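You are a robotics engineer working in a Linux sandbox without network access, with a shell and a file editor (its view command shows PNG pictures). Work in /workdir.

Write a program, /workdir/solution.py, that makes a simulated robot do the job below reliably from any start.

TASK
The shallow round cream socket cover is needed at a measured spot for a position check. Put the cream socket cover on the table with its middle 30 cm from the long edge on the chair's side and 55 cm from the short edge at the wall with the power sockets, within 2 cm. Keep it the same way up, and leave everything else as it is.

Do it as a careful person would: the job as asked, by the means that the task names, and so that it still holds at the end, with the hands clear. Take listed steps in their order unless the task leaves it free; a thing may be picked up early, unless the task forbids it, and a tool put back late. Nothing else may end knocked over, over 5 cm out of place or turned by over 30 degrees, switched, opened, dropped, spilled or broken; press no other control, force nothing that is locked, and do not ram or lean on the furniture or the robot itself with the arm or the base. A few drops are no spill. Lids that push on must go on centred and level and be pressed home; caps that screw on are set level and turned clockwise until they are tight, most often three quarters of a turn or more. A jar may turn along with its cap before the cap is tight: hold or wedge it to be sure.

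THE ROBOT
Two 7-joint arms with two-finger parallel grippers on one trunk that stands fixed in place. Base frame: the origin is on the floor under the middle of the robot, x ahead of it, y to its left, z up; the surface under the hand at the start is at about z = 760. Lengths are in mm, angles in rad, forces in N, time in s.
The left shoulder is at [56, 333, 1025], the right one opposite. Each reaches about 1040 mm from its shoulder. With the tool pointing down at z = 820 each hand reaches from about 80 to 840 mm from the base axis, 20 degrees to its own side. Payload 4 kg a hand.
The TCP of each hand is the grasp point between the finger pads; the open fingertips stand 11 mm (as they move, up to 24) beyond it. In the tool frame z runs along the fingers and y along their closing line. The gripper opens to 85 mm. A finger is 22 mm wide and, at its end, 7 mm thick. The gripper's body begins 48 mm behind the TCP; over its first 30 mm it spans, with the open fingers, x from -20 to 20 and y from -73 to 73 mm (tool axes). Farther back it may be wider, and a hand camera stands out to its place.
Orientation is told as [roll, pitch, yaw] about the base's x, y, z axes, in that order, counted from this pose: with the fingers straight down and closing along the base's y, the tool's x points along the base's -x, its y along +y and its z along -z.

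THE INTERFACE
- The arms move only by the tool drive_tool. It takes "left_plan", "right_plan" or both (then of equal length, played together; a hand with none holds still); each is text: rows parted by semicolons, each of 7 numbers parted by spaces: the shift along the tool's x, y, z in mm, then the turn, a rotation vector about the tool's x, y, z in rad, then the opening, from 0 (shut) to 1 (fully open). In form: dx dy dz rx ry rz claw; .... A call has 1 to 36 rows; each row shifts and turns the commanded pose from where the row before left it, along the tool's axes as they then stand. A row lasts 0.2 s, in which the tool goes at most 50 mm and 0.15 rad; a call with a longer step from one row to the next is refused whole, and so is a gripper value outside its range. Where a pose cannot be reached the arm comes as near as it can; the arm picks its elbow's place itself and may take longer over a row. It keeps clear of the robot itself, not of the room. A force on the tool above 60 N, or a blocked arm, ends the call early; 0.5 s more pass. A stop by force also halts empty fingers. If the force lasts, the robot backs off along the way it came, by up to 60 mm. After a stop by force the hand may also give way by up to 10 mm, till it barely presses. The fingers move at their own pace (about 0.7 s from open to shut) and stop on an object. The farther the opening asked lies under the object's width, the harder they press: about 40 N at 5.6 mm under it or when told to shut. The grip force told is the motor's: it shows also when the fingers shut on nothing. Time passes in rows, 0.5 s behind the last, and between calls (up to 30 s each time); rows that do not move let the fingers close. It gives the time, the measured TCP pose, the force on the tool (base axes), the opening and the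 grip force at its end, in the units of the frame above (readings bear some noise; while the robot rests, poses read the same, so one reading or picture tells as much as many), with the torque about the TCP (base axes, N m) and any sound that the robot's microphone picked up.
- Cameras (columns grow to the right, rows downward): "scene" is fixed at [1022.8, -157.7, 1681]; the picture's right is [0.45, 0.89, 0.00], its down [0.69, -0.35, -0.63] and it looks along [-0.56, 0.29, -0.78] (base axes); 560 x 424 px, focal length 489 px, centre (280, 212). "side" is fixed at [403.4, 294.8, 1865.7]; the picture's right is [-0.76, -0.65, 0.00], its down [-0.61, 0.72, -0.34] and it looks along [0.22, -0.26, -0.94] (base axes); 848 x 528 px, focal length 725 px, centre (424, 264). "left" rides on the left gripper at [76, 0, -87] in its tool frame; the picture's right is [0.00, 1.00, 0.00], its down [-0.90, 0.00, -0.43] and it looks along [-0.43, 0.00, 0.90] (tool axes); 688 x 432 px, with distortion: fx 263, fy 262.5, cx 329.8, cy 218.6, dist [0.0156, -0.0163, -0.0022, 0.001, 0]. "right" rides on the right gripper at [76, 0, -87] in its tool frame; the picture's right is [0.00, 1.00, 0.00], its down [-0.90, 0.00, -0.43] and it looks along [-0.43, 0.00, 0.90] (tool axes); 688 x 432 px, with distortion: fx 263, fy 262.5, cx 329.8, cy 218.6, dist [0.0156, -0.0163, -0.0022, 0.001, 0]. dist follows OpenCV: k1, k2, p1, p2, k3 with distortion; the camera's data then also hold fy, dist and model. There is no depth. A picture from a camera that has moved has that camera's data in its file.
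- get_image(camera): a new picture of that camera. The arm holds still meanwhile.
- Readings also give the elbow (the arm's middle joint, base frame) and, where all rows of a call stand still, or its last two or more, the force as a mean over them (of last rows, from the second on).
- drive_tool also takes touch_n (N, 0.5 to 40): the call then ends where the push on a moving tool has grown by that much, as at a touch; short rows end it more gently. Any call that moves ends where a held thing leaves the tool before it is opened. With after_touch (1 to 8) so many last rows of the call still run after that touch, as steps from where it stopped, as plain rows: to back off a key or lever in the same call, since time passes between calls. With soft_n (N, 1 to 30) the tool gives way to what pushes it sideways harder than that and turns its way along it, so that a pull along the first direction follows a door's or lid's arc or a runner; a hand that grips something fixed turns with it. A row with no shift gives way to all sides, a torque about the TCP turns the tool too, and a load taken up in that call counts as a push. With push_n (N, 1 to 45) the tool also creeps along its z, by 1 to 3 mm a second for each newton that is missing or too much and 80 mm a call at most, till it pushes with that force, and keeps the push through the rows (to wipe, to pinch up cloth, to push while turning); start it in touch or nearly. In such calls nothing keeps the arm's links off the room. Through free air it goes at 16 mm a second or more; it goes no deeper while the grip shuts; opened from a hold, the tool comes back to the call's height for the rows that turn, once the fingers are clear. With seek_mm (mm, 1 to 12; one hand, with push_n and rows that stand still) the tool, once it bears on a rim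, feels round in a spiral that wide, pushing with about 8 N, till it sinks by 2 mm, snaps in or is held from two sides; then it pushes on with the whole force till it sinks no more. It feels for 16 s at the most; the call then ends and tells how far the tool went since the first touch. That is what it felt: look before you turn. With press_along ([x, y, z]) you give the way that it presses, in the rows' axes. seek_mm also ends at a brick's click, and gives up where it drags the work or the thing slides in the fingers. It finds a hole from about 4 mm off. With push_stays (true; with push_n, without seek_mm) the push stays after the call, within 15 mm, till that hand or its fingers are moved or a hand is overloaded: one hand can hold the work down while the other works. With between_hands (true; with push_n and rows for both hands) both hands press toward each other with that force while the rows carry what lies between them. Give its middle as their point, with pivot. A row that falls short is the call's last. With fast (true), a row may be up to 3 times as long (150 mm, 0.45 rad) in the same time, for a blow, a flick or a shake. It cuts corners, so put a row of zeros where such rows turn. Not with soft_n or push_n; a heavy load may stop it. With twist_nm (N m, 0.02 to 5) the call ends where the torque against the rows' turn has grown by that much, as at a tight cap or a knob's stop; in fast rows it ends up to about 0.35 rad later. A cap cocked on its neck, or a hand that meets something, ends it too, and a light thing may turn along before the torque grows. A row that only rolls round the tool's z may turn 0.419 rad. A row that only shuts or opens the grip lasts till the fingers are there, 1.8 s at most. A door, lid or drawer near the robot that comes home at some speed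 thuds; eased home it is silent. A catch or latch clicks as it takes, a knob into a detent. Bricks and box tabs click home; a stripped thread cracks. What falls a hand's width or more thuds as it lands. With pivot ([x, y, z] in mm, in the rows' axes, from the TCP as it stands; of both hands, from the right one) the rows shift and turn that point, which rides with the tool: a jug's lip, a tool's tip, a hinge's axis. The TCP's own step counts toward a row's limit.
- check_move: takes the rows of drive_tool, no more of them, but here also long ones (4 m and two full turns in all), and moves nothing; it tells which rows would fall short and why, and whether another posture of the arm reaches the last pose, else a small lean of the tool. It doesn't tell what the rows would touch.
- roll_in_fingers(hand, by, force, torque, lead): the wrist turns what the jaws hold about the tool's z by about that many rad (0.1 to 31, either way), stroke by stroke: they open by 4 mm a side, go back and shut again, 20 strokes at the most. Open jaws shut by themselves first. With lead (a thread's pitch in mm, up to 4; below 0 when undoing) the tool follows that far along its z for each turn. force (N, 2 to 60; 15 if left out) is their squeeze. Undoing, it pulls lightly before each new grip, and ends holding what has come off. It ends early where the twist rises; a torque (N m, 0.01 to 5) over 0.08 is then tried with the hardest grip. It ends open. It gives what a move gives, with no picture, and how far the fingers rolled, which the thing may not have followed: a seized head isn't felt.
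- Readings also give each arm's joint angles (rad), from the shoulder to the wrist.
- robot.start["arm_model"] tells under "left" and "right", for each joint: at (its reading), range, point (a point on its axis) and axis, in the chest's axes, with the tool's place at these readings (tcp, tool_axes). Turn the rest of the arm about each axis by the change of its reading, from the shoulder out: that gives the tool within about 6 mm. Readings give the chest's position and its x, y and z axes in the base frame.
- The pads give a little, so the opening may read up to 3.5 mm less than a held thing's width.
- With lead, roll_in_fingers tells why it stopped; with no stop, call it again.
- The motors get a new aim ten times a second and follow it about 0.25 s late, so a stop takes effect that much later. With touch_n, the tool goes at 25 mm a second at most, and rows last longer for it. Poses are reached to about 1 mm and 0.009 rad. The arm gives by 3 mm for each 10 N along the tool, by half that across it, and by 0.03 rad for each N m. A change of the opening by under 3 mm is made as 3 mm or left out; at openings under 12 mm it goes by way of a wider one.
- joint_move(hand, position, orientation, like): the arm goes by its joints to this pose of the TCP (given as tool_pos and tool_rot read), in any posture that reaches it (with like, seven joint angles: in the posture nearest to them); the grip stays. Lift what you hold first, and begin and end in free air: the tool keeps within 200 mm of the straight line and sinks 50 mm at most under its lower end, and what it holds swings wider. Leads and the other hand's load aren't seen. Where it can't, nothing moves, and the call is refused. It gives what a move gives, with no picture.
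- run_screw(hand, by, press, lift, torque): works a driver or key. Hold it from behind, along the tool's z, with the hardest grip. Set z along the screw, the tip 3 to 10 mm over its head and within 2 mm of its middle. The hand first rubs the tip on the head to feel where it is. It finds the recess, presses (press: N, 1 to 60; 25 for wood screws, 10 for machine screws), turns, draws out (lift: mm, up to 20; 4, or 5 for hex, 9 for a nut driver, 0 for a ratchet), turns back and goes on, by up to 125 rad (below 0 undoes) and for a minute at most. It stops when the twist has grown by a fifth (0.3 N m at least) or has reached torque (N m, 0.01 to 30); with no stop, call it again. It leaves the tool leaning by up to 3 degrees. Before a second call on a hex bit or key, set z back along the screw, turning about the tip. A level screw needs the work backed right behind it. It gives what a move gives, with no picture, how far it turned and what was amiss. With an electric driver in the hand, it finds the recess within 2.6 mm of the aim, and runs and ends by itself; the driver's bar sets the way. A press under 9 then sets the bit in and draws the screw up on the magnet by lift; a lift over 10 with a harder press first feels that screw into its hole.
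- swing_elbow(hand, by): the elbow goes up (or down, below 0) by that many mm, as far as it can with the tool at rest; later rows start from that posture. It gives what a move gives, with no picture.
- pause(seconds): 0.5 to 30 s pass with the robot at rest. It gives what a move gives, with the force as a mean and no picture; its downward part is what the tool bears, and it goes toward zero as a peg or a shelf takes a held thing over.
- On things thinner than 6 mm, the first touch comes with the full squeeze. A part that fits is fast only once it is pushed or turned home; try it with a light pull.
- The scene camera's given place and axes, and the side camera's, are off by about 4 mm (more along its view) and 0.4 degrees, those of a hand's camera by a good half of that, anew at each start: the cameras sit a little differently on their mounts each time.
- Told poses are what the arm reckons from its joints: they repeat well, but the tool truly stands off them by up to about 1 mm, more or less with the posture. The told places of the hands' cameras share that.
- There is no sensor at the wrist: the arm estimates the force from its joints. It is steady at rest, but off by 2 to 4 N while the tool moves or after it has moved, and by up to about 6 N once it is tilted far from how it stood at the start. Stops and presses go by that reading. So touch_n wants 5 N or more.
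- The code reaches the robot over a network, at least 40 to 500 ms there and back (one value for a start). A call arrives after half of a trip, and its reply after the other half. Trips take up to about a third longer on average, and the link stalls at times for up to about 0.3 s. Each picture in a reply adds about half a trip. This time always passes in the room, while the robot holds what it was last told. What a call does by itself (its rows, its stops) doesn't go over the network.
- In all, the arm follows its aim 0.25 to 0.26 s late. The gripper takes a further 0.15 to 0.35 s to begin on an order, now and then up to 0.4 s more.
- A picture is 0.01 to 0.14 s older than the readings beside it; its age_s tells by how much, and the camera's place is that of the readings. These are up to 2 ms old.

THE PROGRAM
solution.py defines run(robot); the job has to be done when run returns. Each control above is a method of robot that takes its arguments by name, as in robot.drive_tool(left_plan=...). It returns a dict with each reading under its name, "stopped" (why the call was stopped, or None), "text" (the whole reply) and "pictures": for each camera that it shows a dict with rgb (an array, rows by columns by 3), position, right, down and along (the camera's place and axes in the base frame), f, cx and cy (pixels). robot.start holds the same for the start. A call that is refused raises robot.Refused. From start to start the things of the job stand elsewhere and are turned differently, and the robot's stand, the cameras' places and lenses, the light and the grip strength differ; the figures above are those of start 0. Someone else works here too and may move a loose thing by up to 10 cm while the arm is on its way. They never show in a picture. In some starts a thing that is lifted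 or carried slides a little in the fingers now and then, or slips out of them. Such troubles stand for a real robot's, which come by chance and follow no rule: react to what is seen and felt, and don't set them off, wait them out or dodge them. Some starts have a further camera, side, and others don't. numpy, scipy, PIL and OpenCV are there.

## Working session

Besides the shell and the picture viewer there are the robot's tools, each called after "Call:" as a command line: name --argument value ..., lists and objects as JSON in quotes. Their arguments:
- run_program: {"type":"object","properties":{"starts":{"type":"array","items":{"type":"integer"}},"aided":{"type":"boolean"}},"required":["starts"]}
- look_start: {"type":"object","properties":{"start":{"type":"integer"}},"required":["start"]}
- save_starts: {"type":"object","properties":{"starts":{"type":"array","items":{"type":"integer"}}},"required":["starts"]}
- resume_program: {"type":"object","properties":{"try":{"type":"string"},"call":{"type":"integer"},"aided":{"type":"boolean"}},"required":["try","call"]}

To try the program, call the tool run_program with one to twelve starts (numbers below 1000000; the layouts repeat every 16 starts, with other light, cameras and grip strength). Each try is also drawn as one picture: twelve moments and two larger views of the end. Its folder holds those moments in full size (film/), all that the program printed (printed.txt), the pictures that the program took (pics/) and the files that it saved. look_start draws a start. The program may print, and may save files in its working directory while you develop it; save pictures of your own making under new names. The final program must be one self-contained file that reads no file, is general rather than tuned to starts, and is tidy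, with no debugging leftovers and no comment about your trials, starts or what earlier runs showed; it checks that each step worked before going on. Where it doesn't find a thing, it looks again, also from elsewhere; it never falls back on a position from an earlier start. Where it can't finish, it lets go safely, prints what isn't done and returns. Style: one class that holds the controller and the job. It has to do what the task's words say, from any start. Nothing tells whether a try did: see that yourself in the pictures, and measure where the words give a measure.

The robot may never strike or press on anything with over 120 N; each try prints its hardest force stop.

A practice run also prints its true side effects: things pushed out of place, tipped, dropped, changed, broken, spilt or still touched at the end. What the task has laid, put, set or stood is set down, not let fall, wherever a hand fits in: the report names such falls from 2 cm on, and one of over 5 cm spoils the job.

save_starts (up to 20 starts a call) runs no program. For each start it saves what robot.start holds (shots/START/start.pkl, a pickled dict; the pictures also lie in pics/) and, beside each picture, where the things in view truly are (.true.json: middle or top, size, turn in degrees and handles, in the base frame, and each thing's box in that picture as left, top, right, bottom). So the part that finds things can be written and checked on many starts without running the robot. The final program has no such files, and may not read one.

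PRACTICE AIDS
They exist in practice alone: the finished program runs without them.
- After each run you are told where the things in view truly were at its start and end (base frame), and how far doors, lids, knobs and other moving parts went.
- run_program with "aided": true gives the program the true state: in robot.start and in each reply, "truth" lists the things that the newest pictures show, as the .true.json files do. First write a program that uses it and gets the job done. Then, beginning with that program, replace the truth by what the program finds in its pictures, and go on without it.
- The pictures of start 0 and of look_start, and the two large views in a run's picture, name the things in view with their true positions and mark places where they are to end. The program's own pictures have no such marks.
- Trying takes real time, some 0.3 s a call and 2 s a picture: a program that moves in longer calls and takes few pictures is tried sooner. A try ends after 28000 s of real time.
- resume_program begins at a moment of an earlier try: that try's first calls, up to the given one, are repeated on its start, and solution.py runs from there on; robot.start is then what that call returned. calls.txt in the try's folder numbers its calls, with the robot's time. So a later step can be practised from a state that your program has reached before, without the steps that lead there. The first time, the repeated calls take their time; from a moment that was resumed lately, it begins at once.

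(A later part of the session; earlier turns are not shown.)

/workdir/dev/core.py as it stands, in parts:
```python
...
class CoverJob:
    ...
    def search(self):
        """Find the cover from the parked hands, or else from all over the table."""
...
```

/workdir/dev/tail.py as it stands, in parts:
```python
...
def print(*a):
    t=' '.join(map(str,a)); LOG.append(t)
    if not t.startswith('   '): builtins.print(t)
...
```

View /workdir/runs/010_start32/film.png

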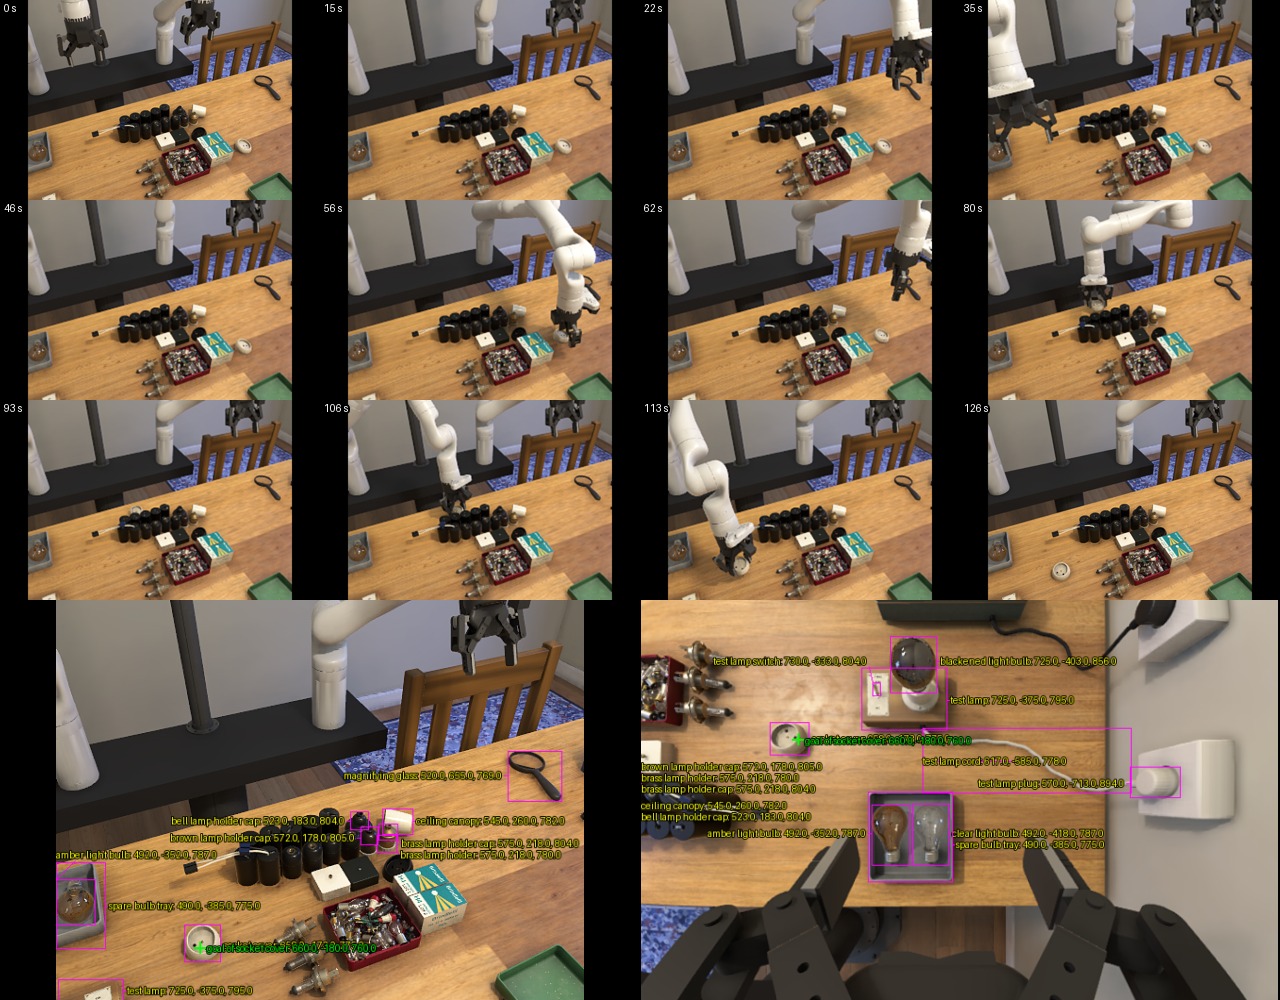

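```bash
cd /workdir && cat runs/010_start32/printed.txt; for f in 059 072; do cat runs/010_start32/pics/${f}_left.json; echo; done; ls runs/010_start32/film; cat dev/tail.py
```

```text
Table corner [ 363. -721.], goal [ 662. -171.], cover [765. 316.].
The left hand takes the cover to [433. 250.].
The cover is not where it was.
The cover is at [717. 344.].
The left hand takes the cover to [ 458. -204.].
The cover is at [438.  29.].
The right hand takes the cover to [ 662. -171.].
Done: the cover stands 296 mm from the long edge and 552 mm from the short edge.
{"position": [762.8, 402.9, 869.2], "right": [0.7893, -0.614, -0.0021], "down": [-0.5533, -0.7128, 0.4309], "along": [-0.266, -0.339, -0.9023], "f": 263.0, "cx": 329.8, "cy": 218.6, "fy": 262.5, "dist": [0.0156, -0.0163, -0.0022, 0.001, 0], "model": "radial", "age_s": 0.045}
{"position": [498.9, 9.8, 954.8], "right": [-0.3614, -0.9324, 0.0115], "down": [-0.8473, 0.3334, 0.4133], "along": [-0.3892, 0.1397, -0.9105], "f": 263.0, "cx": 329.8, "cy": 218.6, "fy": 262.5, "dist": [0.0156, -0.0163, -0.0022, 0.001, 0], "model": "radial", "age_s": 0.021}
00_0s.png
01_15s.png
02_22s.png
03_35s.png
04_46s.png
05_56s.png
06_62s.png
07_80s.png
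08_93s.png
09_106s.png
10_113s.png
11_126s.png


import pickle, builtins
LOG=[]
def print(*a):
    t=' '.join(map(str,a)); LOG.append(t)
    if not t.startswith('   '): builtins.print(t)
class Dev(CoverJob):
    def note(self,hand,what):
        s=self.state
        print(f"   [{s['clock']}] {hand} {what} pos",s[hand+'_tool_pos'],'w',s[hand+'_gripper_width'],'F',s[hand+'_wrist_force'],'q',np.round(s[hand+'_joint angles'],2).tolist(),'elbow',np.round(s[hand+'_elbow']).tolist(),s['stopped'] or '',s.get('sound') or '')
    def drive(self,hand,poses,claw,stride=45.,**k):
        r=super().drive(hand,poses,claw,stride,**k)
        p,A=self.pose(hand); e=p-poses[-1][0]
        self.note(hand,f"drive{k or ''} err {e.round(1)} {np.degrees(Rotation.from_matrix(A.T@poses[-1][1]).magnitude()):.1f}deg"); return r
    def set_claw(self,hand,claw):
        super().set_claw(hand,claw); self.note(hand,f'claw {claw}')
    def update_cover(self,view,near=None):
        ok=super().update_cover(view,near); print('   view',len(self.views),ok and (self.cover.round(1).tolist(),round(float(self.fit_outline(view,self.cover)[1]),2))); return ok
    def plan_leg(self):
        r=super().plan_leg(); self.legs.append((len(self.views),self.cover,r)); print('   lean',np.degrees(r[1]),'headings',np.degrees([h for p,h in r[2]][::3]).round(),'top',max(p[2] for p,h in r[2])); return r
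def run(robot):
    j=Dev(robot); j.legs=[]
    try: j.run()
    finally:
        open('log.txt','w').write('\n'.join(LOG))
        keep=('rgb','position','right','down','along','f','fy','cx','cy','dist','cover')
        pickle.dump(dict(views=[{k:v[k] for k in keep if k in v} for v in j.views],legs=j.legs,corner=j.corner,goal=j.goal,normals=j.normals),open('log.pkl','wb'))
```

```bash
cd /workdir && cat > solution.py <<'EOF'
def run(robot):
    print(robot.start["text"])
    print(repr(robot.start["stopped"]))
EOF
```

```text
(no output)
```

Call:
resume_program --try "010_start32" --call 51

```text
start 32: the program ran to its end; ended at 80 s after 0 calls; force stops 0; side effects: white cover is still touched; picture: runs/011_start32/film.png
truly, at the start (base frame, mm): 
truly, at the end (base frame, mm): 
truly, parts that move: test lamp switch turns from -22 (shut) to 22 (open) degrees: -22 at the start, -22 to -22 on the way, -22 at the end; black connector turns from -70 (shut) to 70 (open) degrees: -0 at the start, -0 to -0 on the way, -0 at the end; lot one bulb carton flap turns from 0 (shut) to 170 (open) degrees: 0 at the start, 0 to 0 on the way, 0 at the end; lot two bulb carton flap turns from 0 (shut) to 170 (open) degrees: 0 at the start, 0 to 0 on the way, 0 at the end; black connector lead second wire bend turns from -70 (shut) to 70 (open) degrees: -0 at the start, -0 to -0 on the way, -0 at the end; blue connector turns from -70 (shut) to 70 (open) degrees: -0 at the start, -0 to -0 on the way, -0 at the end; black connector lead first wire bend turns from -70 (shut) to 70 (open) degrees: -0 at the start, -0 to -0 on the way, -0 at the end; blue connector lead first wire bend turns from -70 (shut) to 70 (open) degrees: -0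 at the start, -0 to -0 on the way, -0 at the end
clock: 79.6
left_tool_pos: [425.0, 38.4, 810.8]
left_tool_rot: [0.0, 0.01, 2.756]
left_wrist_force: [0.7, 0.5, 0.1]
left_torque: [-0.21, 0.06, 0.04]
left_gripper_width: 56.5
left_grip_force: 40.0
left_joint angles: [3.061, -1.295, 1.614, 1.794, 1.319, 1.468, -1.309]
left_elbow: [463.1, 350.0, 1146.0]
left hand out of reach, approached as far as the arm can: row 31 (row 31: joint 1 at its end (1 is at the shoulder); short by 11.0 mm and 0.017 rad)
right_tool_pos: [519.1, -439.1, 1079.8]
right_tool_rot: [-0.003, 0.436, -3.14]
right_wrist_force: [1.1, 0.4, -2.2]
right_torque: [-0.19, 0.05, -0.11]
right_gripper_width: 85.2
right_grip_force: 0.0
right_joint angles: [0.333, 0.108, 0.745, 1.754, -0.304, 0.92, 0.534]
right_elbow: [110.0, -320.1, 1443.1]
left joints allow a turn about the tool's z of: [4.363, -1.745]
chest position: [0.0, -0.2, 1024.7]
chest axes: [[1.0, 0.0, 0.0], [0.0, 1.0, 0.0], [0.0, 0.0, 1.0]]
None
```

Call:
resume_program --try "010_start32" --call 53

```text
start 32: the program ran to its end; ended at 82 s after 0 calls; force stops 0; side effects: white cover is still touched; picture: runs/012_start32/film.png
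truly, at the start (base frame, mm): 
truly, at the end (base frame, mm): 
clock: 81.5
left_tool_pos: [426.8, 37.6, 811.2]
left_tool_rot: [0.002, 0.01, 2.763]
left_wrist_force: [0.5, 0.0, -0.8]
left_torque: [0.07, 0.01, -0.03]
left_gripper_width: 56.5
left_grip_force: 40.0
left_joint angles: [3.061, -1.309, 1.599, 1.789, 1.33, 1.484, -1.316]
left_elbow: [464.1, 351.0, 1140.0]
left hand out of reach, approached as far as the arm can: row 1 (row 1: joint 1 at its end (1 is at the shoulder); short by 14.0 mm and 0.0 rad)
right_tool_pos: [519.1, -439.1, 1079.8]
right_tool_rot: [-0.003, 0.436, -3.14]
right_wrist_force: [1.2, 0.4, -1.9]
right_torque: [-0.14, 0.0, -0.11]
right_gripper_width: 85.2
right_grip_force: 0.0
right_joint angles: [0.333, 0.108, 0.745, 1.754, -0.304, 0.92, 0.534]
right_elbow: [110.0, -320.1, 1443.1]
left joints allow a turn about the tool's z of: [4.363, -1.745]
chest position: [0.0, -0.2, 1024.7]
chest axes: [[1.0, 0.0, 0.0], [0.0, 1.0, 0.0], [0.0, 0.0, 1.0]]
None
```

```bash
cd /workdir && python3 - <<'EOF'
import pickle,glob,re,numpy as np
s=pickle.load(open(sorted(glob.glob('shots/*/start.pkl'))[0],'rb'))
for h in ('left','right'):
    m=s['arm_model'][h]
    print(h); 
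    for k in m: print(' ',k,np.round(m[k],3).tolist())
for f in sorted(glob.glob('runs/00[789]*/log.txt')):
    Q={'left':[],'right':[]};E={'left':[],'right':[]}
    for l in open(f):
        m=re.search(r'\] (\w+) .* q (\[.*?\]) elbow (\[.*?\])',l)
        if m: Q[m[1]].append(eval(m[2])); E[m[1]].append(eval(m[3]))
    o=f[5:17]
    for h in Q:
        q=np.array(Q[h]); e=np.array(E[h])
        o+=f" | {h} q1 {q[:,0].min():.1f}..{q[:,0].max():.1f} q2 {q[:,1].min():.1f}..{q[:,1].max():.1f} q3 {q[:,2].min():.1f}..{q[:,2].max():.1f} q5 {q[:,4].min():.1f}..{q[:,4].max():.1f} q7 {q[:,6].min():.1f}..{q[:,6].max():.1f} ez {e[:,2].min():.0f}"
    print(o)
EOF
```

```text
left
  at [-0.944, 0.099, -0.09, 1.693, 0.009, 1.35, -2.291]
  range [[-3.054, 3.054], [-2.199, 2.199], [-3.054, 3.054], [0.035, 2.531], [-3.054, 3.054], [-2.042, 2.042], [-3.054, 3.054]]
  point [[60.0, 330.0, -128.4], [55.6, 333.2, 0.0], [62.7, 353.7, 209.4], [79.6, 366.3, 418.8], [218.3, 515.2, 373.2], [286.5, 592.9, 350.0], [286.7, 592.8, 182.6]]
  axis [[0.0, 0.0, -1.0], [-0.81, 0.586, 0.0], [0.058, 0.08, 0.995], [-0.754, 0.657, -0.009], [0.642, 0.734, -0.219], [-0.753, 0.658, -0.0], [0.0, -0.0, -1.0]]Traceback (most recent call last):
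  File "<stdin>", line 6, in <module>
    return _wrapfunc(a, 'round', decimals=decimals, out=out)
    return _wrapit(obj, method, *args, **kwds)
    result = getattr(arr, method)(*args, **kwds)
numpy._core._exceptions._UFuncOutputCastingError: Cannot cast ufunc 'multiply' output from dtype('float64') to dtype('bool') with casting rule 'same_kind'
```

Call:
resume_program --try "010_start32" --call 56

```text
start 32: the program ran to its end; ended at 84 s after 0 calls; force stops 0; side effects: white cover is still touched; picture: runs/013_start32/film.png
truly, at the start (base frame, mm): 
truly, at the end (base frame, mm): 
clock: 84.2
left_tool_pos: [430.5, 35.9, 811.0]
left_tool_rot: [0.002, 0.01, 2.772]
left_wrist_force: [0.0, 0.1, -0.9]
left_torque: [0.01, -0.03, 0.01]
left_gripper_width: 56.5
left_grip_force: 40.0
left_joint angles: [3.065, -1.309, 1.6, 1.775, 1.33, 1.485, -1.314]
left_elbow: [465.1, 349.0, 1140.0]
left hand out of reach, approached as far as the arm can: row 1 (row 1: joint 1 at its end (1 is at the shoulder); short by 40.0 mm and 0.0 rad)
right_tool_pos: [519.1, -439.1, 1079.8]
right_tool_rot: [-0.003, 0.436, -3.14]
right_wrist_force: [1.2, 0.4, -1.9]
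right_torque: [-0.15, 0.0, -0.1]
right_gripper_width: 85.2
right_grip_force: 0.0
right_joint angles: [0.333, 0.108, 0.745, 1.754, -0.304, 0.92, 0.534]
right_elbow: [110.0, -320.1, 1443.1]
left joints allow a turn about the tool's z of: [4.363, -1.745]
chest position: [0.0, -0.2, 1024.7]
chest axes: [[1.0, 0.0, 0.0], [0.0, 1.0, 0.0], [0.0, 0.0, 1.0]]
None
```

Call:
resume_program --try "010_start32" --call 31

```text
start 32: the program ran to its end; ended at 51 s after 0 calls; force stops 0; side effects: none; picture: runs/014_start32/film.png
truly, at the start (base frame, mm): 
truly, at the end (base frame, mm): socket cover middle [762.0, 316.0, 775.0], turned 150.0 degrees; oak table top [818.0, 120.0, 760.0], turned 0.0 degrees; lot one bulb carton flap middle [715.0, 245.0, 783.0], turned to 0.0 degrees (shut 0.0, open 170.0); lot two bulb carton flap middle [765.0, 246.0, 783.0], turned to 0.0 degrees (shut 0.0, open 170.0); bulb carton middle [714.0, 204.0, 785.0], turned -1.0 degrees; bulb carton middle [764.0, 204.0, 785.0], turned -2.0 degrees; socket cover middle [648.0, 200.0, 777.0], turned 0.0 degrees; brass lamp holder cap middle [575.0, 218.0, 804.0], turned 35.0 degrees; side light bulb middle [705.0, 143.0, 777.0], turned -79.0 degrees; dashboard bulb middle [724.0, 148.0, 769.0], turned 97.0 degrees; dashboard bulb middle [779.0, 144.0, 776.0], turned 156.0 degrees; dashboard bulb middle [744.0, 145.0, 769.0], turned -134.0 degrees; brass lamp holder middle [575.0, 218.0, 780.0], turned 35.0 degrees; dashboard bulb middle [794.0, 135.0, 778.0], turned 37.0 degrees; smoked long festoon bulb middle [728.0, 127.0, 779.0], turned 108.0 degrees; brown lamp holder cap middle [572.0, 178.0, 805.0], turned -160.0 degrees
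truly, parts that move: test lamp switch turns from -22 (shut) to 22 (open) degrees: -22 at the start, -22 to -22 on the way, -22 at the end; black connector turns from -70 (shut) to 70 (open) degrees: -0 at the start, -0 to -0 on the way, -0 at the end; lot one bulb carton flap turns from 0 (shut) to 170 (open) degrees: 0 at the start, 0 to 0 on the way, 0 at the end; lot two bulb carton flap turns from 0 (shut) to 170 (open) degrees: 0 at the start, 0 to 0 on the way, 0 at the end; black connector lead second wire bend turns from -70 (shut) to 70 (open) degrees: -0 at the start, -0 to -0 on the way, -0 at the end; blue connector turns from -70 (shut) to 70 (open) degrees: -0 at the start, -0 to -0 on the way, -0 at the end; black connector lead first wire bend turns from -70 (shut) to 70 (open) degrees: -0 at the start, -0 to -0 on the way, -0 at the end; blue connector lead first wire bend turns from -70 (shut) to 70 (open) degrees: -0 at the start, -0 to -0 on the way, -0 at the end
clock: 50.7
left_tool_pos: [736.6, 319.3, 987.6]
left_tool_rot: [0.005, 0.18, -1.825]
left_wrist_force: [0.2, -0.6, -0.9]
left_torque: [-0.04, -0.08, -0.09]
left_gripper_width: 75.2
left_grip_force: 0.1
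left_joint angles: [3.06, -1.037, 2.431, 0.487, 0.785, 1.705, -1.522]
left_elbow: [420.1, 343.0, 1243.0]
right_tool_pos: [519.1, -439.1, 1079.8]
right_tool_rot: [-0.003, 0.436, -3.14]
right_wrist_force: [0.8, -0.5, -1.0]
right_torque: [0.07, 0.05, 0.03]
right_gripper_width: 85.2
right_grip_force: 0.0
right_joint angles: [0.335, 0.108, 0.747, 1.754, -0.304, 0.92, 0.534]
right_elbow: [110.0, -320.1, 1443.1]
left joints allow a turn about the tool's z of: [4.538, -1.396]
chest position: [0.0, -0.2, 1024.7]
chest axes: [[1.0, -0.0001, 0.0], [0.0001, 1.0, 0.0], [0.0, 0.0, 1.0]]
None
```

Call:
resume_program --try "010_start32" --call 21

```text
start 32: the program ran to its end; ended at 32 s after 0 calls; force stops 0; side effects: none; picture: runs/015_start32/film.png
truly, at the start (base frame, mm): 
truly, at the end (base frame, mm): socket cover middle [762.0, 316.0, 775.0], turned 150.0 degrees; oak table top [818.0, 120.0, 760.0], turned 0.0 degrees; clear light bulb middle [492.0, -418.0, 787.0], turned 90.0 degrees; blackened light bulb middle [725.0, -403.0, 856.0], turned 90.0 degrees; amber light bulb middle [492.0, -352.0, 787.0], turned 90.0 degrees; spare bulb tray middle [490.0, -385.0, 775.0], turned 0.0 degrees; test lamp plug middle [570.0, -713.0, 894.0], turned -180.0 degrees; ceiling canopy middle [545.0, 260.0, 782.0], turned 146.0 degrees; test lamp cord middle [617.0, -585.0, 778.0]; brass lamp holder cap middle [575.0, 218.0, 804.0], turned 35.0 degrees; test lamp switch middle [730.0, -333.0, 804.0], turned to -22.0 degrees (shut -22.0, open 22.0); test lamp middle [725.0, -375.0, 795.0], turned 90.0 degrees; brass lamp holder middle [575.0, 218.0, 780.0], turned 35.0 degrees; bell lamp holder cap middle [523.0, 183.0, 804.0], turned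 50.0 degrees; magnifying glass middle [520.0, 655.0, 769.0], turned 165.0 degrees; brown lamp holder cap middle [572.0, 178.0, 805.0], turned -160.0 degrees
truly, parts that move: test lamp switch turns from -22 (shut) to 22 (open) degrees: -22 at the start, -22 to -22 on the way, -22 at the end; black connector turns from -70 (shut) to 70 (open) degrees: -0 at the start, -0 to -0 on the way, -0 at the end; lot one bulb carton flap turns from 0 (shut) to 170 (open) degrees: 0 at the start, 0 to 0 on the way, 0 at the end; lot two bulb carton flap turns from 0 (shut) to 170 (open) degrees: 0 at the start, 0 to 0 on the way, 0 at the end
clock: 31.9
left_tool_pos: [520.0, 440.3, 1080.5]
left_tool_rot: [0.004, 0.433, 3.142]
left_wrist_force: [0.4, 0.9, 0.0]
left_torque: [-0.32, -0.02, -0.19]
left_gripper_width: 85.2
left_grip_force: 0.1
left_joint angles: [2.236, -0.11, 2.566, 1.745, -0.108, 0.901, 0.396]
left_elbow: [100.1, 353.0, 1443.0]
right_tool_pos: [520.0, -439.6, 1080.3]
right_tool_rot: [-0.003, 0.436, 3.136]
right_wrist_force: [0.7, -2.0, -1.5]
right_torque: [0.15, 0.02, 0.06]
right_gripper_width: 85.2
right_grip_force: 0.0
right_joint angles: [-0.323, 0.105, 0.005, 1.731, -0.178, 0.899, 0.405]
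right_elbow: [100.0, -349.1, 1443.1]
left joints allow a turn about the tool's z of: [3.84, -3.491]
chest position: [0.0, -0.2, 1024.7]
chest axes: [[1.0, 0.0, 0.0], [0.0, 1.0, 0.0], [0.0, 0.0, 1.0]]
None
```

```bash
cd /workdir && cp dev/core.py solution.py && python3 - <<'EOF'
import pickle,glob,re,numpy as np
s=pickle.load(open(sorted(glob.glob('shots/*/start.pkl'))[0],'rb'))
for h in ('left','right'):
    m=s['arm_model'][h]
    print(h); 
    for k in m: print(' ',k,m[k])
for f in sorted(glob.glob('runs/00[789]*/log.txt')):
    Q={'left':[],'right':[]};E={'left':[],'right':[]}
    for l in open(f):
        m=re.search(r'\] (\w+) .* q (\[.*?\]) elbow (\[.*?\])',l)
        if m: Q[m[1]].append(eval(m[2])); E[m[1]].append(eval(m[3]))
    o=f[5:17]
    for h in Q:
        q=np.array(Q[h]); e=np.array(E[h])
        o+=f" | {h} q1 {q[:,0].min():.1f}..{q[:,0].max():.1f} q2 {q[:,1].min():.1f}..{q[:,1].max():.1f} q3 {q[:,2].min():.1f}..{q[:,2].max():.1f} q5 {q[:,4].min():.1f}..{q[:,4].max():.1f} q7 {q[:,6].min():.1f}..{q[:,6].max():.1f} ez {e[:,2].min():.0f}"
    print(o)
EOF
```

```text
left
  at [-0.94405, 0.09879, -0.09041, 1.69297, 0.00873, 1.35036, -2.29074]
  range [[-3.05433, 3.05433], [-2.19911, 2.19911], [-3.05433, 3.05433], [0.03491, 2.53073], [-3.05433, 3.05433], [-2.04204, 2.04204], [-3.05433, 3.05433]]
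  point [[60.0, 330.0, -128.4], [55.6, 333.2, 0.0], [62.7, 353.7, 209.4], [79.6, 366.3, 418.8], [218.3, 515.2, 373.2], [286.5, 592.9, 350.0], [286.7, 592.8, 182.6]]
  axis [[0.0, 0.0, -1.0], [-0.81, 0.5865, 0.0], [0.0579, 0.0799, 0.9951], [-0.754, 0.6568, -0.0089], [0.6424, 0.7345, -0.2188], [-0.7528, 0.6583, -0.0004], [0.0002, -0.0003, -1.0]]
  slides [False, False, False, False, False, False, False]
  tcp [286.7, 592.7, 40.5]
  tool_axes [[-1.0, -0.0015, -0.0002], [-0.0015, 1.0, -0.0003], [0.0002, -0.0003, -1.0]]
right
  at [-0.08657, 0.53809, -0.69953, 1.39068, 0.34592, 1.3371, 2.51851]
  range [[-3.05433, 3.05433], [-2.19911, 2.19911], [-3.05433, 3.05433], [0.03491, 2.53073], [-3.05433, 3.05433], [-2.04204, 2.04204], [-3.05433, 3.05433]]
  point [[60.0, -330.0, -128.4], [59.5, -335.4, 0.0], [166.4, -351.0, 180.6], [270.7, -355.2, 363.4], [432.3, -231.8, 317.1], [515.9, -171.6, 292.6], [515.8, -171.4, 125.1]]
  axis [[0.0, 0.0, 1.0], [0.0865, 0.9963, 0.0], [-0.5106, 0.0443, -0.8587], [-0.4846, 0.8101, 0.33], [-0.7902, -0.5672, 0.232], [-0.5831, 0.8124, 0.0002], [0.0004, 0.0001, 1.0]]
  slides [False, False, False, False, False, False, False]
  tcp [515.7, -171.4, -16.9]
  tool_axes [[-1.0, 0.0005, 0.0004], [0.0005, 1.0, -0.0001], [-0.0004, -0.0001, -1.0]]
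008_start18/ | left q1 -0.3..0.9 q2 0.1..1.2 q3 -0.5..0.7 q5 -0.4..0.2 q7 -0.8..2.6 ez 1190 | right q1 -0.8..0.5 q2 0.1..1.1 q3 -0.9..0.2 q5 -0.2..0.4 q7 -0.8..2.6 ez 1229
008_start19/ | left q1 -0.9..0.4 q2 0.0..1.2 q3 -1.1..0.4 q5 -0.2..0.6 q7 -1.0..2.6 ez 1164 | right q1 -0.7..0.9 q2 -0.0..1.1 q3 -0.8..0.4 q5 -0.3..0.4 q7 -1.0..2.5 ez 1196
008_start20/ | left q1 -0.9..0.7 q2 0.1..1.2 q3 -0.7..0.1 q5 -0.2..0.5 q7 -2.4..0.5 ez 1167 | right q1 -0.5..0.7 q2 0.1..1.1 q3 -0.8..0.3 q5 -0.3..0.3 q7 -0.8..2.5 ez 1225
008_start21/ | left q1 -0.4..1.3 q2 -0.1..0.8 q3 -0.7..1.3 q5 -0.8..0.4 q7 -1.1..2.6 ez 1301 | right q1 -0.6..1.0 q2 -0.1..1.1 q3 -0.7..0.7 q5 -0.4..0.4 q7 -1.1..2.5 ez 1198
008_start23/ | left q1 -0.5..0.6 q2 -0.1..1.0 q3 -0.8..0.7 q5 -0.4..0.5 q7 -1.0..2.8 ez 1244 | right q1 -0.6..1.0 q2 -0.1..1.1 q3 -0.8..0.7 q5 -0.4..0.5 q7 -1.1..2.5 ez 1201
008_start24/ | left q1 -1.1..0.6 q2 -0.1..1.1 q3 -0.8..0.5 q5 -0.3..0.6 q7 -2.4..0.5 ez 1204 | right q1 -0.6..1.0 q2 -0.1..1.1 q3 -0.7..0.7 q5 -0.4..0.4 q7 -1.1..2.5 ez 1195
008_start25/ | left q1 -0.4..0.9 q2 0.1..1.1 q3 -0.6..0.6 q5 -0.5..0.3 q7 -0.8..2.7 ez 1198 | right q1 -0.8..0.5 q2 0.1..1.1 q3 -0.9..0.2 q5 -0.2..0.4 q7 -0.8..2.6 ez 1233
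008_start27/ | left q1 -0.6..0.5 q2 -0.1..1.0 q3 -1.0..0.6 q5 -0.5..0.5 q7 -1.5..2.6 ez 1251 | right q1 -0.8..1.0 q2 -0.1..1.1 q3 -0.9..0.5 q5 -0.3..0.5 q7 -1.1..2.5 ez 1204
008_start28/ | left q1 -0.6..0.4 q2 0.1..1.2 q3 -1.1..0.0 q5 -0.2..0.4 q7 -0.8..2.6 ez 1166 | right q1 -0.6..0.8 q2 0.1..1.2 q3 -0.8..0.2 q5 -0.2..0.4 q7 -0.8..2.5 ez 1180
008_start29/ | left q1 -0.4..0.8 q2 -0.1..0.9 q3 -0.6..0.8 q5 -0.6..0.4 q7 -1.0..2.8 ez 1266 | right q1 -1.0..1.0 q2 -0.1..1.2 q3 -1.1..0.3 q5 -0.3..0.6 q7 -1.2..2.6 ez 1189
008_start30/ | left q1 -0.8..0.6 q2 0.0..1.3 q3 -0.9..0.2 q5 -0.3..0.5 q7 -2.4..1.8 ez 1134 | right q1 -0.9..0.8 q2 0.0..1.2 q3 -1.0..0.2 q5 -0.2..0.5 q7 -0.9..2.6 ez 1186
008_start31/ | left q1 -0.9..0.6 q2 -0.1..1.1 q3 -1.3..0.6 q5 -0.5..0.6 q7 -1.4..2.4 ez 1228 | right q1 -0.6..0.9 q2 -0.1..1.0 q3 -0.8..0.5 q5 -0.3..0.5 q7 -1.2..2.5 ez 1256
009_start18/ | left q1 -0.3..0.9 q2 0.1..1.2 q3 -0.5..0.5 q5 -0.4..0.2 q7 -0.8..2.6 ez 1181 | right q1 -0.7..0.8 q2 0.1..1.2 q3 -0.9..0.1 q5 -0.2..0.3 q7 -0.8..2.6 ez 1186
009_start20/ | left q1 -0.9..0.8 q2 0.1..1.2 q3 -0.7..0.0 q5 -0.2..0.5 q7 -2.4..0.4 ez 1173 | right q1 -0.5..0.7 q2 0.1..1.1 q3 -0.8..0.3 q5 -0.3..0.3 q7 -0.8..2.5 ez 1221
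009_start26/ | left q1 -0.4..0.7 q2 0.1..1.3 q3 -0.6..0.3 q5 -0.7..0.3 q7 -0.7..2.8 ez 1149 | right q1 -0.8..0.8 q2 0.1..1.2 q3 -1.0..-0.0 q5 -0.2..0.5 q7 -0.9..2.6 ez 1191
009_start29/ | left q1 -0.4..0.8 q2 -0.1..1.0 q3 -0.6..0.8 q5 -0.6..0.4 q7 -1.0..2.8 ez 1262 | right q1 -1.0..1.0 q2 -0.1..1.2 q3 -1.1..0.4 q5 -0.3..0.6 q7 -1.2..2.6 ez 1190
009_start31/ | left q1 -0.9..0.9 q2 -0.1..1.1 q3 -1.3..0.6 q5 -0.5..0.6 q7 -1.4..2.4 ez 1194 | right q1 -0.6..0.8 q2 -0.1..1.0 q3 -0.8..0.6 q5 -0.3..0.5 q7 -1.2..2.5 ez 1252
```

```bash
cd /workdir && f=$(ls runs/009*/log.txt | head -1); echo $f; grep -v '^   view' $f | sed -E 's/ F \[[^]]*\]//' | cut -c1-200
```

```text
runs/009_start18/log.txt
   [1.0] left drive err [-0.6 -0.8  0.9] 0.2deg pos [522.4, 147.4, 1080.9] w 85.1 q [0.1, 0.49, -0.49, 1.15, 0.22, 1.54, 2.6] elbow [256.0, 316.0, 1397.0]  
   [4.1] left drive err [0.2 1.  0.1] 0.2deg pos [520.2, 441.0, 1080.1] w 85.1 q [-0.3, 0.4, -0.09, 1.25, 0.04, 1.5, 1.78] elbow [213.0, 383.0, 1413.0]  
   [7.1] left drive err [-0.1 -0.6 -0.7] 0.3deg pos [519.9, 439.4, 1079.3] w 85.1 q [-0.24, 0.1, 0.1, 1.74, -0.19, 0.89, 0.42] elbow [99.0, 345.0, 1443.0]  
   [8.3] right drive err [0.2 0.1 0.2] 0.2deg pos [488.2, -238.4, 1080.2] w 85.1 q [-0.37, 0.44, -0.91, 1.36, 0.34, 1.5, 2.62] elbow [218.0, -400.0, 1409.0]  
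   [11.3] right drive err [ 0.  -0.2  0.4] 0.3deg pos [520.0, -440.2, 1080.4] w 85.1 q [-0.53, 0.44, -0.48, 1.24, 0.2, 1.52, 1.64] elbow [208.0, -424.0, 1408.0]  
   [14.3] right drive err [0.1 0.1 0.8] 0.1deg pos [520.1, -439.9, 1080.8] w 85.1 q [-0.56, 0.11, -0.25, 1.73, -0.13, 0.89, 0.37] elbow [96.0, -359.0, 1443.0]  
   [16.7] right drive err [-0.4 -0.1 -1. ] 0.3deg pos [556.6, -568.6, 1009.0] w 85.1 q [-0.74, 0.38, -0.23, 1.62, -0.19, 0.79, 0.65] elbow [170.0, -438.0, 1416.0]  
   [19.1] right drive err [ 0.1 -0.5  0.6] 0.2deg pos [520.1, -440.5, 1080.6] w 85.1 q [-0.56, 0.12, -0.26, 1.72, -0.12, 0.89, 0.36] elbow [97.0, -359.0, 1443.0]  
   [22.4] left drive err [0.3 2.  1.1] 0.1deg pos [764.9, 291.9, 1011.1] w 85.1 q [0.11, 0.68, 0.09, 1.08, -0.04, 0.95, -0.03] elbow [326.0, 307.0, 1350.0]  
   [24.9] left drive err [ 1.7  0.7 -0.5] 0.2deg pos [766.3, 81.0, 1009.5] w 85.1 q [0.46, 0.84, 0.17, 0.78, 0.04, 1.12, -0.39] elbow [343.0, 194.0, 1305.0]  
   [27.7] left drive err [ 0.2 -2.2 -0.4] 0.1deg pos [518.0, 78.1, 1009.6] w 85.1 q [0.86, 0.31, 0.28, 1.71, 0.23, 0.78, -0.75] elbow [150.0, 234.0, 1425.0]  
   [29.7] left drive err [-0.9  0.7  1.2] 0.2deg pos [516.9, 290.6, 1011.2] w 85.1 q [0.4, 0.12, 0.32, 1.95, -0.0, 0.64, -0.09] elbow [111.0, 315.0, 1442.0]  
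   [31.4] left drive err [ 1.  -0.3  0.2] 0.1deg pos [521.0, 439.7, 1080.2] w 85.1 q [0.07, 0.1, 0.44, 1.74, -0.25, 0.9, 0.48] elbow [105.0, 333.0, 1443.0]  
   [34.1] right drive err [-0.5  0.7  1.9] 0.3deg pos [764.1, -338.3, 1011.9] w 85.1 q [-0.11, 0.69, -0.18, 1.08, 0.14, 0.94, -0.07] elbow [324.0, -364.0, 1351.0]  
   [36.7] right drive err [ 0.1 -1.5 -0.8] 0.2deg pos [764.7, -130.9, 1009.2] w 85.1 q [0.28, 0.78, -0.11, 0.91, 0.26, 1.05, -0.43] elbow [345.0, -252.0, 1324.0]  
   [39.5] right drive err [0.6 2.7 1.7] 0.3deg pos [518.4, -126.7, 1011.7] w 85.1 q [0.49, 0.26, -0.08, 1.78, 0.35, 0.77, -0.77] elbow [156.0, -285.0, 1432.0]  
   [42.0] right drive err [-0.6 -0.2 -0.1] 0.3deg pos [517.2, -339.2, 1009.9] w 85.1 q [-0.03, 0.12, -0.0, 1.95, -0.01, 0.63, 0.04] elbow [112.0, -337.0, 1442.0]  
   [43.4] right drive err [-0.9 -0.5  0.5] 0.3deg pos [519.1, -440.5, 1080.5] w 85.1 q [-0.25, 0.1, 0.09, 1.74, -0.2, 0.9, 0.43] elbow [100.0, -346.0, 1443.0]  
Table corner [ 459. -829.], goal [ 759. -279.], cover [797. 230.].
The left hand takes the cover to [550. 220.].
   lean 10.0 headings [-15. -15. -15. -15. -15. -15.] top 802.0
   [47.6] left drive err [-1.1 -0.7 -1.2] 0.5deg pos [765.8, 233.2, 985.6] w 75.2 q [0.2, 0.97, 0.33, 0.52, -0.3, 1.51, 0.22] elbow [403.0, 266.0, 1260.0]  
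   [49.1] left drive err [ 1.3 -0.1  2.4] 0.6deg pos [795.5, 231.6, 869.2] w 75.2 q [0.2, 1.1, 0.3, 0.61, -0.31, 1.27, 0.24] elbow [430.0, 261.0, 1213.0]  
   [50.3] left drive err [ 0.4 -0.1 -0.5] 0.2deg pos [794.6, 231.6, 826.3] w 75.2 q [0.22, 1.14, 0.33, 0.67, -0.35, 1.2, 0.26] elbow [436.0, 254.0, 1198.0]  
   [52.9] left drive{'touch_n': 8} err [-0.8  0.5 -0.7] 0.2deg pos [793.3, 232.7, 781.1] w 75.2 q [0.22, 1.18, 0.32, 0.72, -0.35, 1.1, 0.28] elbow [443.0, 252.0, 1181.0]  
   [55.1] left claw 0.0 pos [793.5, 232.8, 781.6] w 56.3 q [0.22, 1.18, 0.32, 0.72, -0.35, 1.1, 0.28] elbow [443.0, 252.0, 1182.0]  
   [56.3] left drive err [-0.5 -0.7 -1.3] 0.1deg pos [793.0, 232.1, 810.5] w 56.3 q [0.21, 1.15, 0.32, 0.7, -0.35, 1.16, 0.27] elbow [438.0, 254.0, 1194.0]  
   [60.0] left drive err [0.4 1.8 0.4] 0.2deg pos [549.7, 221.9, 812.2] w 56.3 q [0.4, 0.65, 0.28, 1.84, -0.36, 0.53, 0.37] elbow [297.0, 236.0, 1360.0]  
   [61.0] left drive err [-0.8 -0.7 -0.2] 0.0deg pos [548.5, 219.4, 796.6] w 56.3 q [0.39, 0.68, 0.26, 1.85, -0.37, 0.49, 0.38] elbow [307.0, 235.0, 1352.0]  
   [62.7] left drive{'touch_n': 6} err [0.3 0.3 2.8] 0.0deg pos [549.6, 220.4, 781.6] w 56.3 q [0.37, 0.71, 0.24, 1.85, -0.38, 0.45, 0.39] elbow [317.0, 235.0, 1344.0] stopped in row 1 (left hand): th
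   [63.9] left claw 0.88 pos [549.6, 220.4, 781.6] w 74.9 q [0.37, 0.71, 0.24, 1.85, -0.38, 0.45, 0.39] elbow [317.0, 235.0, 1344.0]  
   [64.9] left drive err [-0.2 -0.1 -0.4] 0.0deg pos [549.4, 220.3, 866.6] w 74.9 q [0.43, 0.55, 0.32, 1.78, -0.3, 0.67, 0.31] elbow [264.0, 242.0, 1382.0]  
   [66.4] left drive err [0.3 0.1 0.5] 0.1deg pos [549.7, 220.4, 987.5] w 74.9 q [0.47, 0.39, 0.37, 1.6, -0.19, 1.01, 0.21] elbow [208.0, 261.0, 1413.0]  
The cover is at [551. 220.].
The right hand takes the cover to [ 759. -279.].
   lean 10.0 headings [38. 38. 38. 38. 38. 38. 38. 38. 38. 38. 38. 38. 15. 15.] top 802.0
   [69.1] left drive err [1.6 0.3 0.1] 0.5deg pos [521.6, 440.3, 1080.1] w 85.1 q [0.13, 0.11, 0.51, 1.74, -0.26, 0.92, 0.5] elbow [109.0, 330.0, 1443.0]  
   [73.5] right drive err [ 0.  -0.7  0.4] 0.1deg pos [532.3, 196.7, 987.2] w 75.2 q [0.81, 0.95, -0.17, 0.56, 0.18, 1.47, -0.25] elbow [300.0, -85.0, 1269.0]  
   [75.0] right drive err [1.1 0.9 2.1] 0.1deg pos [552.2, 220.2, 868.9] w 75.2 q [0.81, 1.1, -0.16, 0.62, 0.18, 1.26, -0.26] elbow [322.0, -62.0, 1216.0]  
   [76.3] right drive err [-0.6 -0.5 -1.6] 0.1deg pos [551.4, 220.0, 825.2] w 75.2 q [0.81, 1.13, -0.15, 0.69, 0.19, 1.16, -0.27] elbow [326.0, -58.0, 1205.0]  
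   [78.9] right drive{'touch_n': 8} err [-0.2 -1.  -0.8] 0.0deg pos [551.9, 219.8, 781.0] w 75.2 q [0.81, 1.18, -0.14, 0.72, 0.19, 1.08, -0.28] elbow [332.0, -52.0, 1186.0]  
   [80.8] right claw 0.0 pos [552.4, 220.4, 781.9] w 56.3 q [0.81, 1.18, -0.14, 0.72, 0.19, 1.08, -0.28] elbow [332.0, -52.0, 1186.0]  
   [81.8] right drive err [-0.5  0.  -0.6] 0.1deg pos [551.9, 220.4, 811.2] w 56.3 q [0.81, 1.15, -0.15, 0.7, 0.18, 1.13, -0.27] elbow [328.0, -56.0, 1198.0]  
   [91.1] right drive err [-1.4 -1.1  1.9] 0.2deg pos [757.8, -280.3, 813.7] w 56.3 q [-0.01, 1.03, -0.17, 0.96, 0.13, 0.99, 0.14] elbow [420.0, -339.0, 1242.0]  
   [92.2] right drive err [-0.2  1.1 -0.6] 0.2deg pos [759.0, -278.1, 796.2] w 56.3 q [-0.01, 1.05, -0.16, 0.96, 0.13, 0.96, 0.13] elbow [425.0, -338.0, 1233.0]  
   [93.5] right drive{'touch_n': 6} err [ 1.1 -0.8  3.1] 0.1deg pos [760.3, -280.0, 781.9] w 56.3 q [-0.01, 1.08, -0.16, 0.97, 0.14, 0.93, 0.14] elbow [430.0, -339.0, 1226.0]  
   [94.9] right claw 0.88 pos [759.0, -279.5, 779.5] w 75.2 q [-0.01, 1.08, -0.16, 0.98, 0.13, 0.92, 0.13] elbow [429.0, -338.0, 1226.0]  
   [96.1] right drive err [0.1 0.4 0.3] 0.1deg pos [759.1, -279.1, 867.3] w 75.2 q [-0.0, 0.98, -0.17, 0.9, 0.12, 1.1, 0.13] elbow [408.0, -338.0, 1261.0]  
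   [97.6] right drive err [ 0.9 -0.3 -0.1] 0.1deg pos [760.0, -279.4, 986.9] w 74.9 q [0.01, 0.92, -0.16, 0.62, 0.11, 1.43, 0.15] elbow [395.0, -332.0, 1279.0]  
   [99.8] right drive err [0.5 0.4 0.1] 0.4deg pos [668.0, -278.7, 1010.1] w 84.8 q [0.02, 0.47, -0.13, 1.46, 0.15, 0.79, -0.21] elbow [249.0, -332.0, 1401.0]  
   [101.9] right drive err [-0.3 -1.  -1.5] 0.3deg pos [519.7, -441.0, 1078.5] w 84.8 q [-0.46, 0.11, -0.14, 1.74, -0.16, 0.88, 0.4] elbow [97.0, -355.0, 1443.0]  
Done: the cover stands 301 mm from the long edge and 548 mm from the short edge.
```

```bash
cd /workdir && cat > solution.py <<'EOF'
import numpy as np
def run(robot):
    s=robot.start
    q=np.array(s["left_joint angles"])
    like=np.abs(q)*[0,1,0,1,0,1,0]
    r=robot.joint_move(hand="left",position=s["left_tool_pos"],orientation=s["left_tool_rot"],like=like.tolist())
    print(r["text"]); print(r["stopped"])
EOF
python3 - <<'EOF'
import glob,re,numpy as np
E=[]
for f in sorted(glob.glob('/workdir/runs/00[789]*/log.txt')):
    for l in open(f):
        m=re.search(r'drive err \[(.*?)\] ([\d.]+)deg',l)
        if m and 'stopped' not in l: E.append((np.linalg.norm([float(x) for x in m[1].split()]),float(m[2]),f[14:26],l[:150]))
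E.sort(reverse=True)
for e in E[:8]: print(e)
print(len(E))
EOF
sed -n 330,350p dev/core.py
```

```text
(np.float64(5.1487862647424), 0.7, '009_start20/', '   [76.1] left drive err [ 2.3 -2.1  4.1] 0.7deg pos [522.3, 437.9, 1084.1] w 85.2 F [0.9, -1.3, -1.5] q [-0.29, 0.1, 0.03, 1.72, -0.16, 0.91, 0.4] el')
(np.float64(4.57820925690384), 0.0, '009_start31/', '   [138.4] right drive err [-1.2 -0.4 -4.4] 0.0deg pos [659.8, -174.2, 862.6] w 75.6 F [1.2, -0.5, 0.3] q [0.35, 0.9, 0.22, 1.06, -0.19, 1.2, 0.38] el')
(np.float64(4.0828911325187205), 0.5, '008_start20/', '   [109.1] right drive err [-1.9 -0.9 -3.5] 0.5deg pos [758.0, -231.9, 860.0] w 75.5 F [-0.2, -1.5, -0.1] q [0.15, 0.99, 0.1, 0.88, -0.16, 1.11, 0.35]')
(np.float64(3.905124837953327), 0.2, '008_start23/', '   [101.9] right drive err [-2.4  0.7 -3. ] 0.2deg pos [656.4, -226.8, 812.5] w 56.3 F [-0.5, 1.1, 0.8] q [0.25, 0.92, 0.17, 1.19, -0.15, 1.04, 0.32] ')
(np.float64(3.5860842154082215), 0.1, '009_start29/', '   [89.8] right drive err [-0.6 -0.5 -3.5] 0.1deg pos [436.5, 242.2, 822.5] w 75.1 F [-0.5, 0.9, 0.2] q [0.95, 1.13, -0.11, 0.68, 0.1, 1.34, -0.37] el')
(np.float64(3.3541019662496847), 0.2, '009_start20/', '   [23.6] left drive err [-1.   2.5  2. ] 0.2deg pos [762.0, 121.3, 1012.0] w 85.2 F [0.0, -3.9, -2.5] q [0.19, 0.81, -0.41, 0.89, 0.53, 1.1, -0.57] e')
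(np.float64(3.278719262151), 0.1, '008_start23/', '   [42.9] right drive err [ 0.3  2.9 -1.5] 0.1deg pos [417.2, -82.4, 1008.5] w 85.0 F [0.6, -0.6, 0.2] q [0.82, 0.14, -0.01, 1.93, 0.45, 0.81, -1.1] e')
(np.float64(3.2465366161495854), 0.3, '009_start18/', '   [39.5] right drive err [0.6 2.7 1.7] 0.3deg pos [518.4, -126.7, 1011.7] w 85.1 F [1.8, -1.2, 0.0] q [0.49, 0.26, -0.08, 1.78, 0.35, 0.77, -0.77] el')
687
        view = dict(self.robot.get_image(camera=hand)["pictures"][hand], cover=self.cover)
        self.views.append(self.add_layers(view))
        return view

    def look_down(self, hand, spot):
        axes = self.attitude(0, LOOK_LEAN)
        self.travel(hand, self.within_reach(hand, np.array([spot[0] - 32, spot[1], LOOK_Z]), axes), axes)
        return self.look(hand)

    @staticmethod
    def add_layers(view):
        rgb = view["rgb"].astype(np.float32) + 4
        red, green, blue = cv2.split(cv2.GaussianBlur(rgb, (0, 0), 0.8))
        warmth, redness = np.log(red / blue), np.log(red / green)
        table = (warmth > 0.45) & (redness > 0.15) & (redness < 0.55) & (red > 80)
        if table.sum() < 500:
            table = red > 0
        warmth, redness = warmth - np.median(warmth[table]), redness - np.median(redness[table])
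        light = green / np.median(green[table])
        wood = (warmth > -0.27) & (warmth < 0.6) & (np.abs(redness - 0.2 * warmth) < 0.13) & (light > 0.42)
        wood = cv2.morphologyEx(wood.astype(np.uint8), cv2.MORPH_OPEN,
```

Call:
resume_program --try "010_start32" --call 21

```text
start 32: the program ran to its end; ended at 40 s after 1 calls; force stops 0; side effects: none; picture: runs/016_start32/film.png
truly, at the start (base frame, mm): 
truly, at the end (base frame, mm): socket cover middle [762.0, 316.0, 775.0], turned 150.0 degrees; oak table top [818.0, 120.0, 760.0], turned 0.0 degrees; clear light bulb middle [492.0, -418.0, 787.0], turned 90.0 degrees; blackened light bulb middle [725.0, -403.0, 856.0], turned 90.0 degrees; amber light bulb middle [492.0, -352.0, 787.0], turned 90.0 degrees; spare bulb tray middle [490.0, -385.0, 775.0], turned 0.0 degrees; test lamp plug middle [570.0, -713.0, 894.0], turned -180.0 degrees; ceiling canopy middle [545.0, 260.0, 782.0], turned 146.0 degrees; test lamp cord middle [617.0, -585.0, 778.0]; brass lamp holder cap middle [575.0, 218.0, 804.0], turned 35.0 degrees; test lamp switch middle [730.0, -333.0, 804.0], turned to -22.0 degrees (shut -22.0, open 22.0); test lamp middle [725.0, -375.0, 795.0], turned 90.0 degrees; brass lamp holder middle [575.0, 218.0, 780.0], turned 35.0 degrees; bell lamp holder cap middle [523.0, 183.0, 804.0], turned 50.0 degrees; magnifying glass middle [520.0, 655.0, 769.0], turned 165.0 degrees; brown lamp holder cap middle [572.0, 178.0, 805.0], turned -160.0 degrees
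truly, parts that move: test lamp switch turns from -22 (shut) to 22 (open) degrees: -22 at the start, -22 to -22 on the way, -22 at the end
clock: 39.7
left_tool_pos: [519.6, 440.1, 1080.2]
left_tool_rot: [0.0, 0.433, -3.142]
left_wrist_force: [0.1, -0.7, 1.0]
left_torque: [0.01, 0.16, -0.06]
left_gripper_width: 85.2
left_grip_force: 0.0
left_joint angles: [-0.222, 0.103, 0.117, 1.733, -0.19, 0.904, 0.422]
left_elbow: [102.0, 345.1, 1443.0]
right_tool_pos: [520.1, -439.6, 1080.3]
right_tool_rot: [-0.003, 0.436, 3.136]
right_wrist_force: [1.4, -0.5, -2.8]
right_torque: [-0.1, 0.09, -0.05]
right_gripper_width: 85.2
right_grip_force: 0.0
right_joint angles: [-0.323, 0.105, 0.005, 1.731, -0.178, 0.899, 0.405]
right_elbow: [100.0, -349.1, 1443.1]
chest position: [0.0, -0.2, 1024.7]
chest axes: [[1.0, 0.0, 0.0], [0.0, 1.0, 0.0], [0.0, 0.0, 1.0]]
None
```

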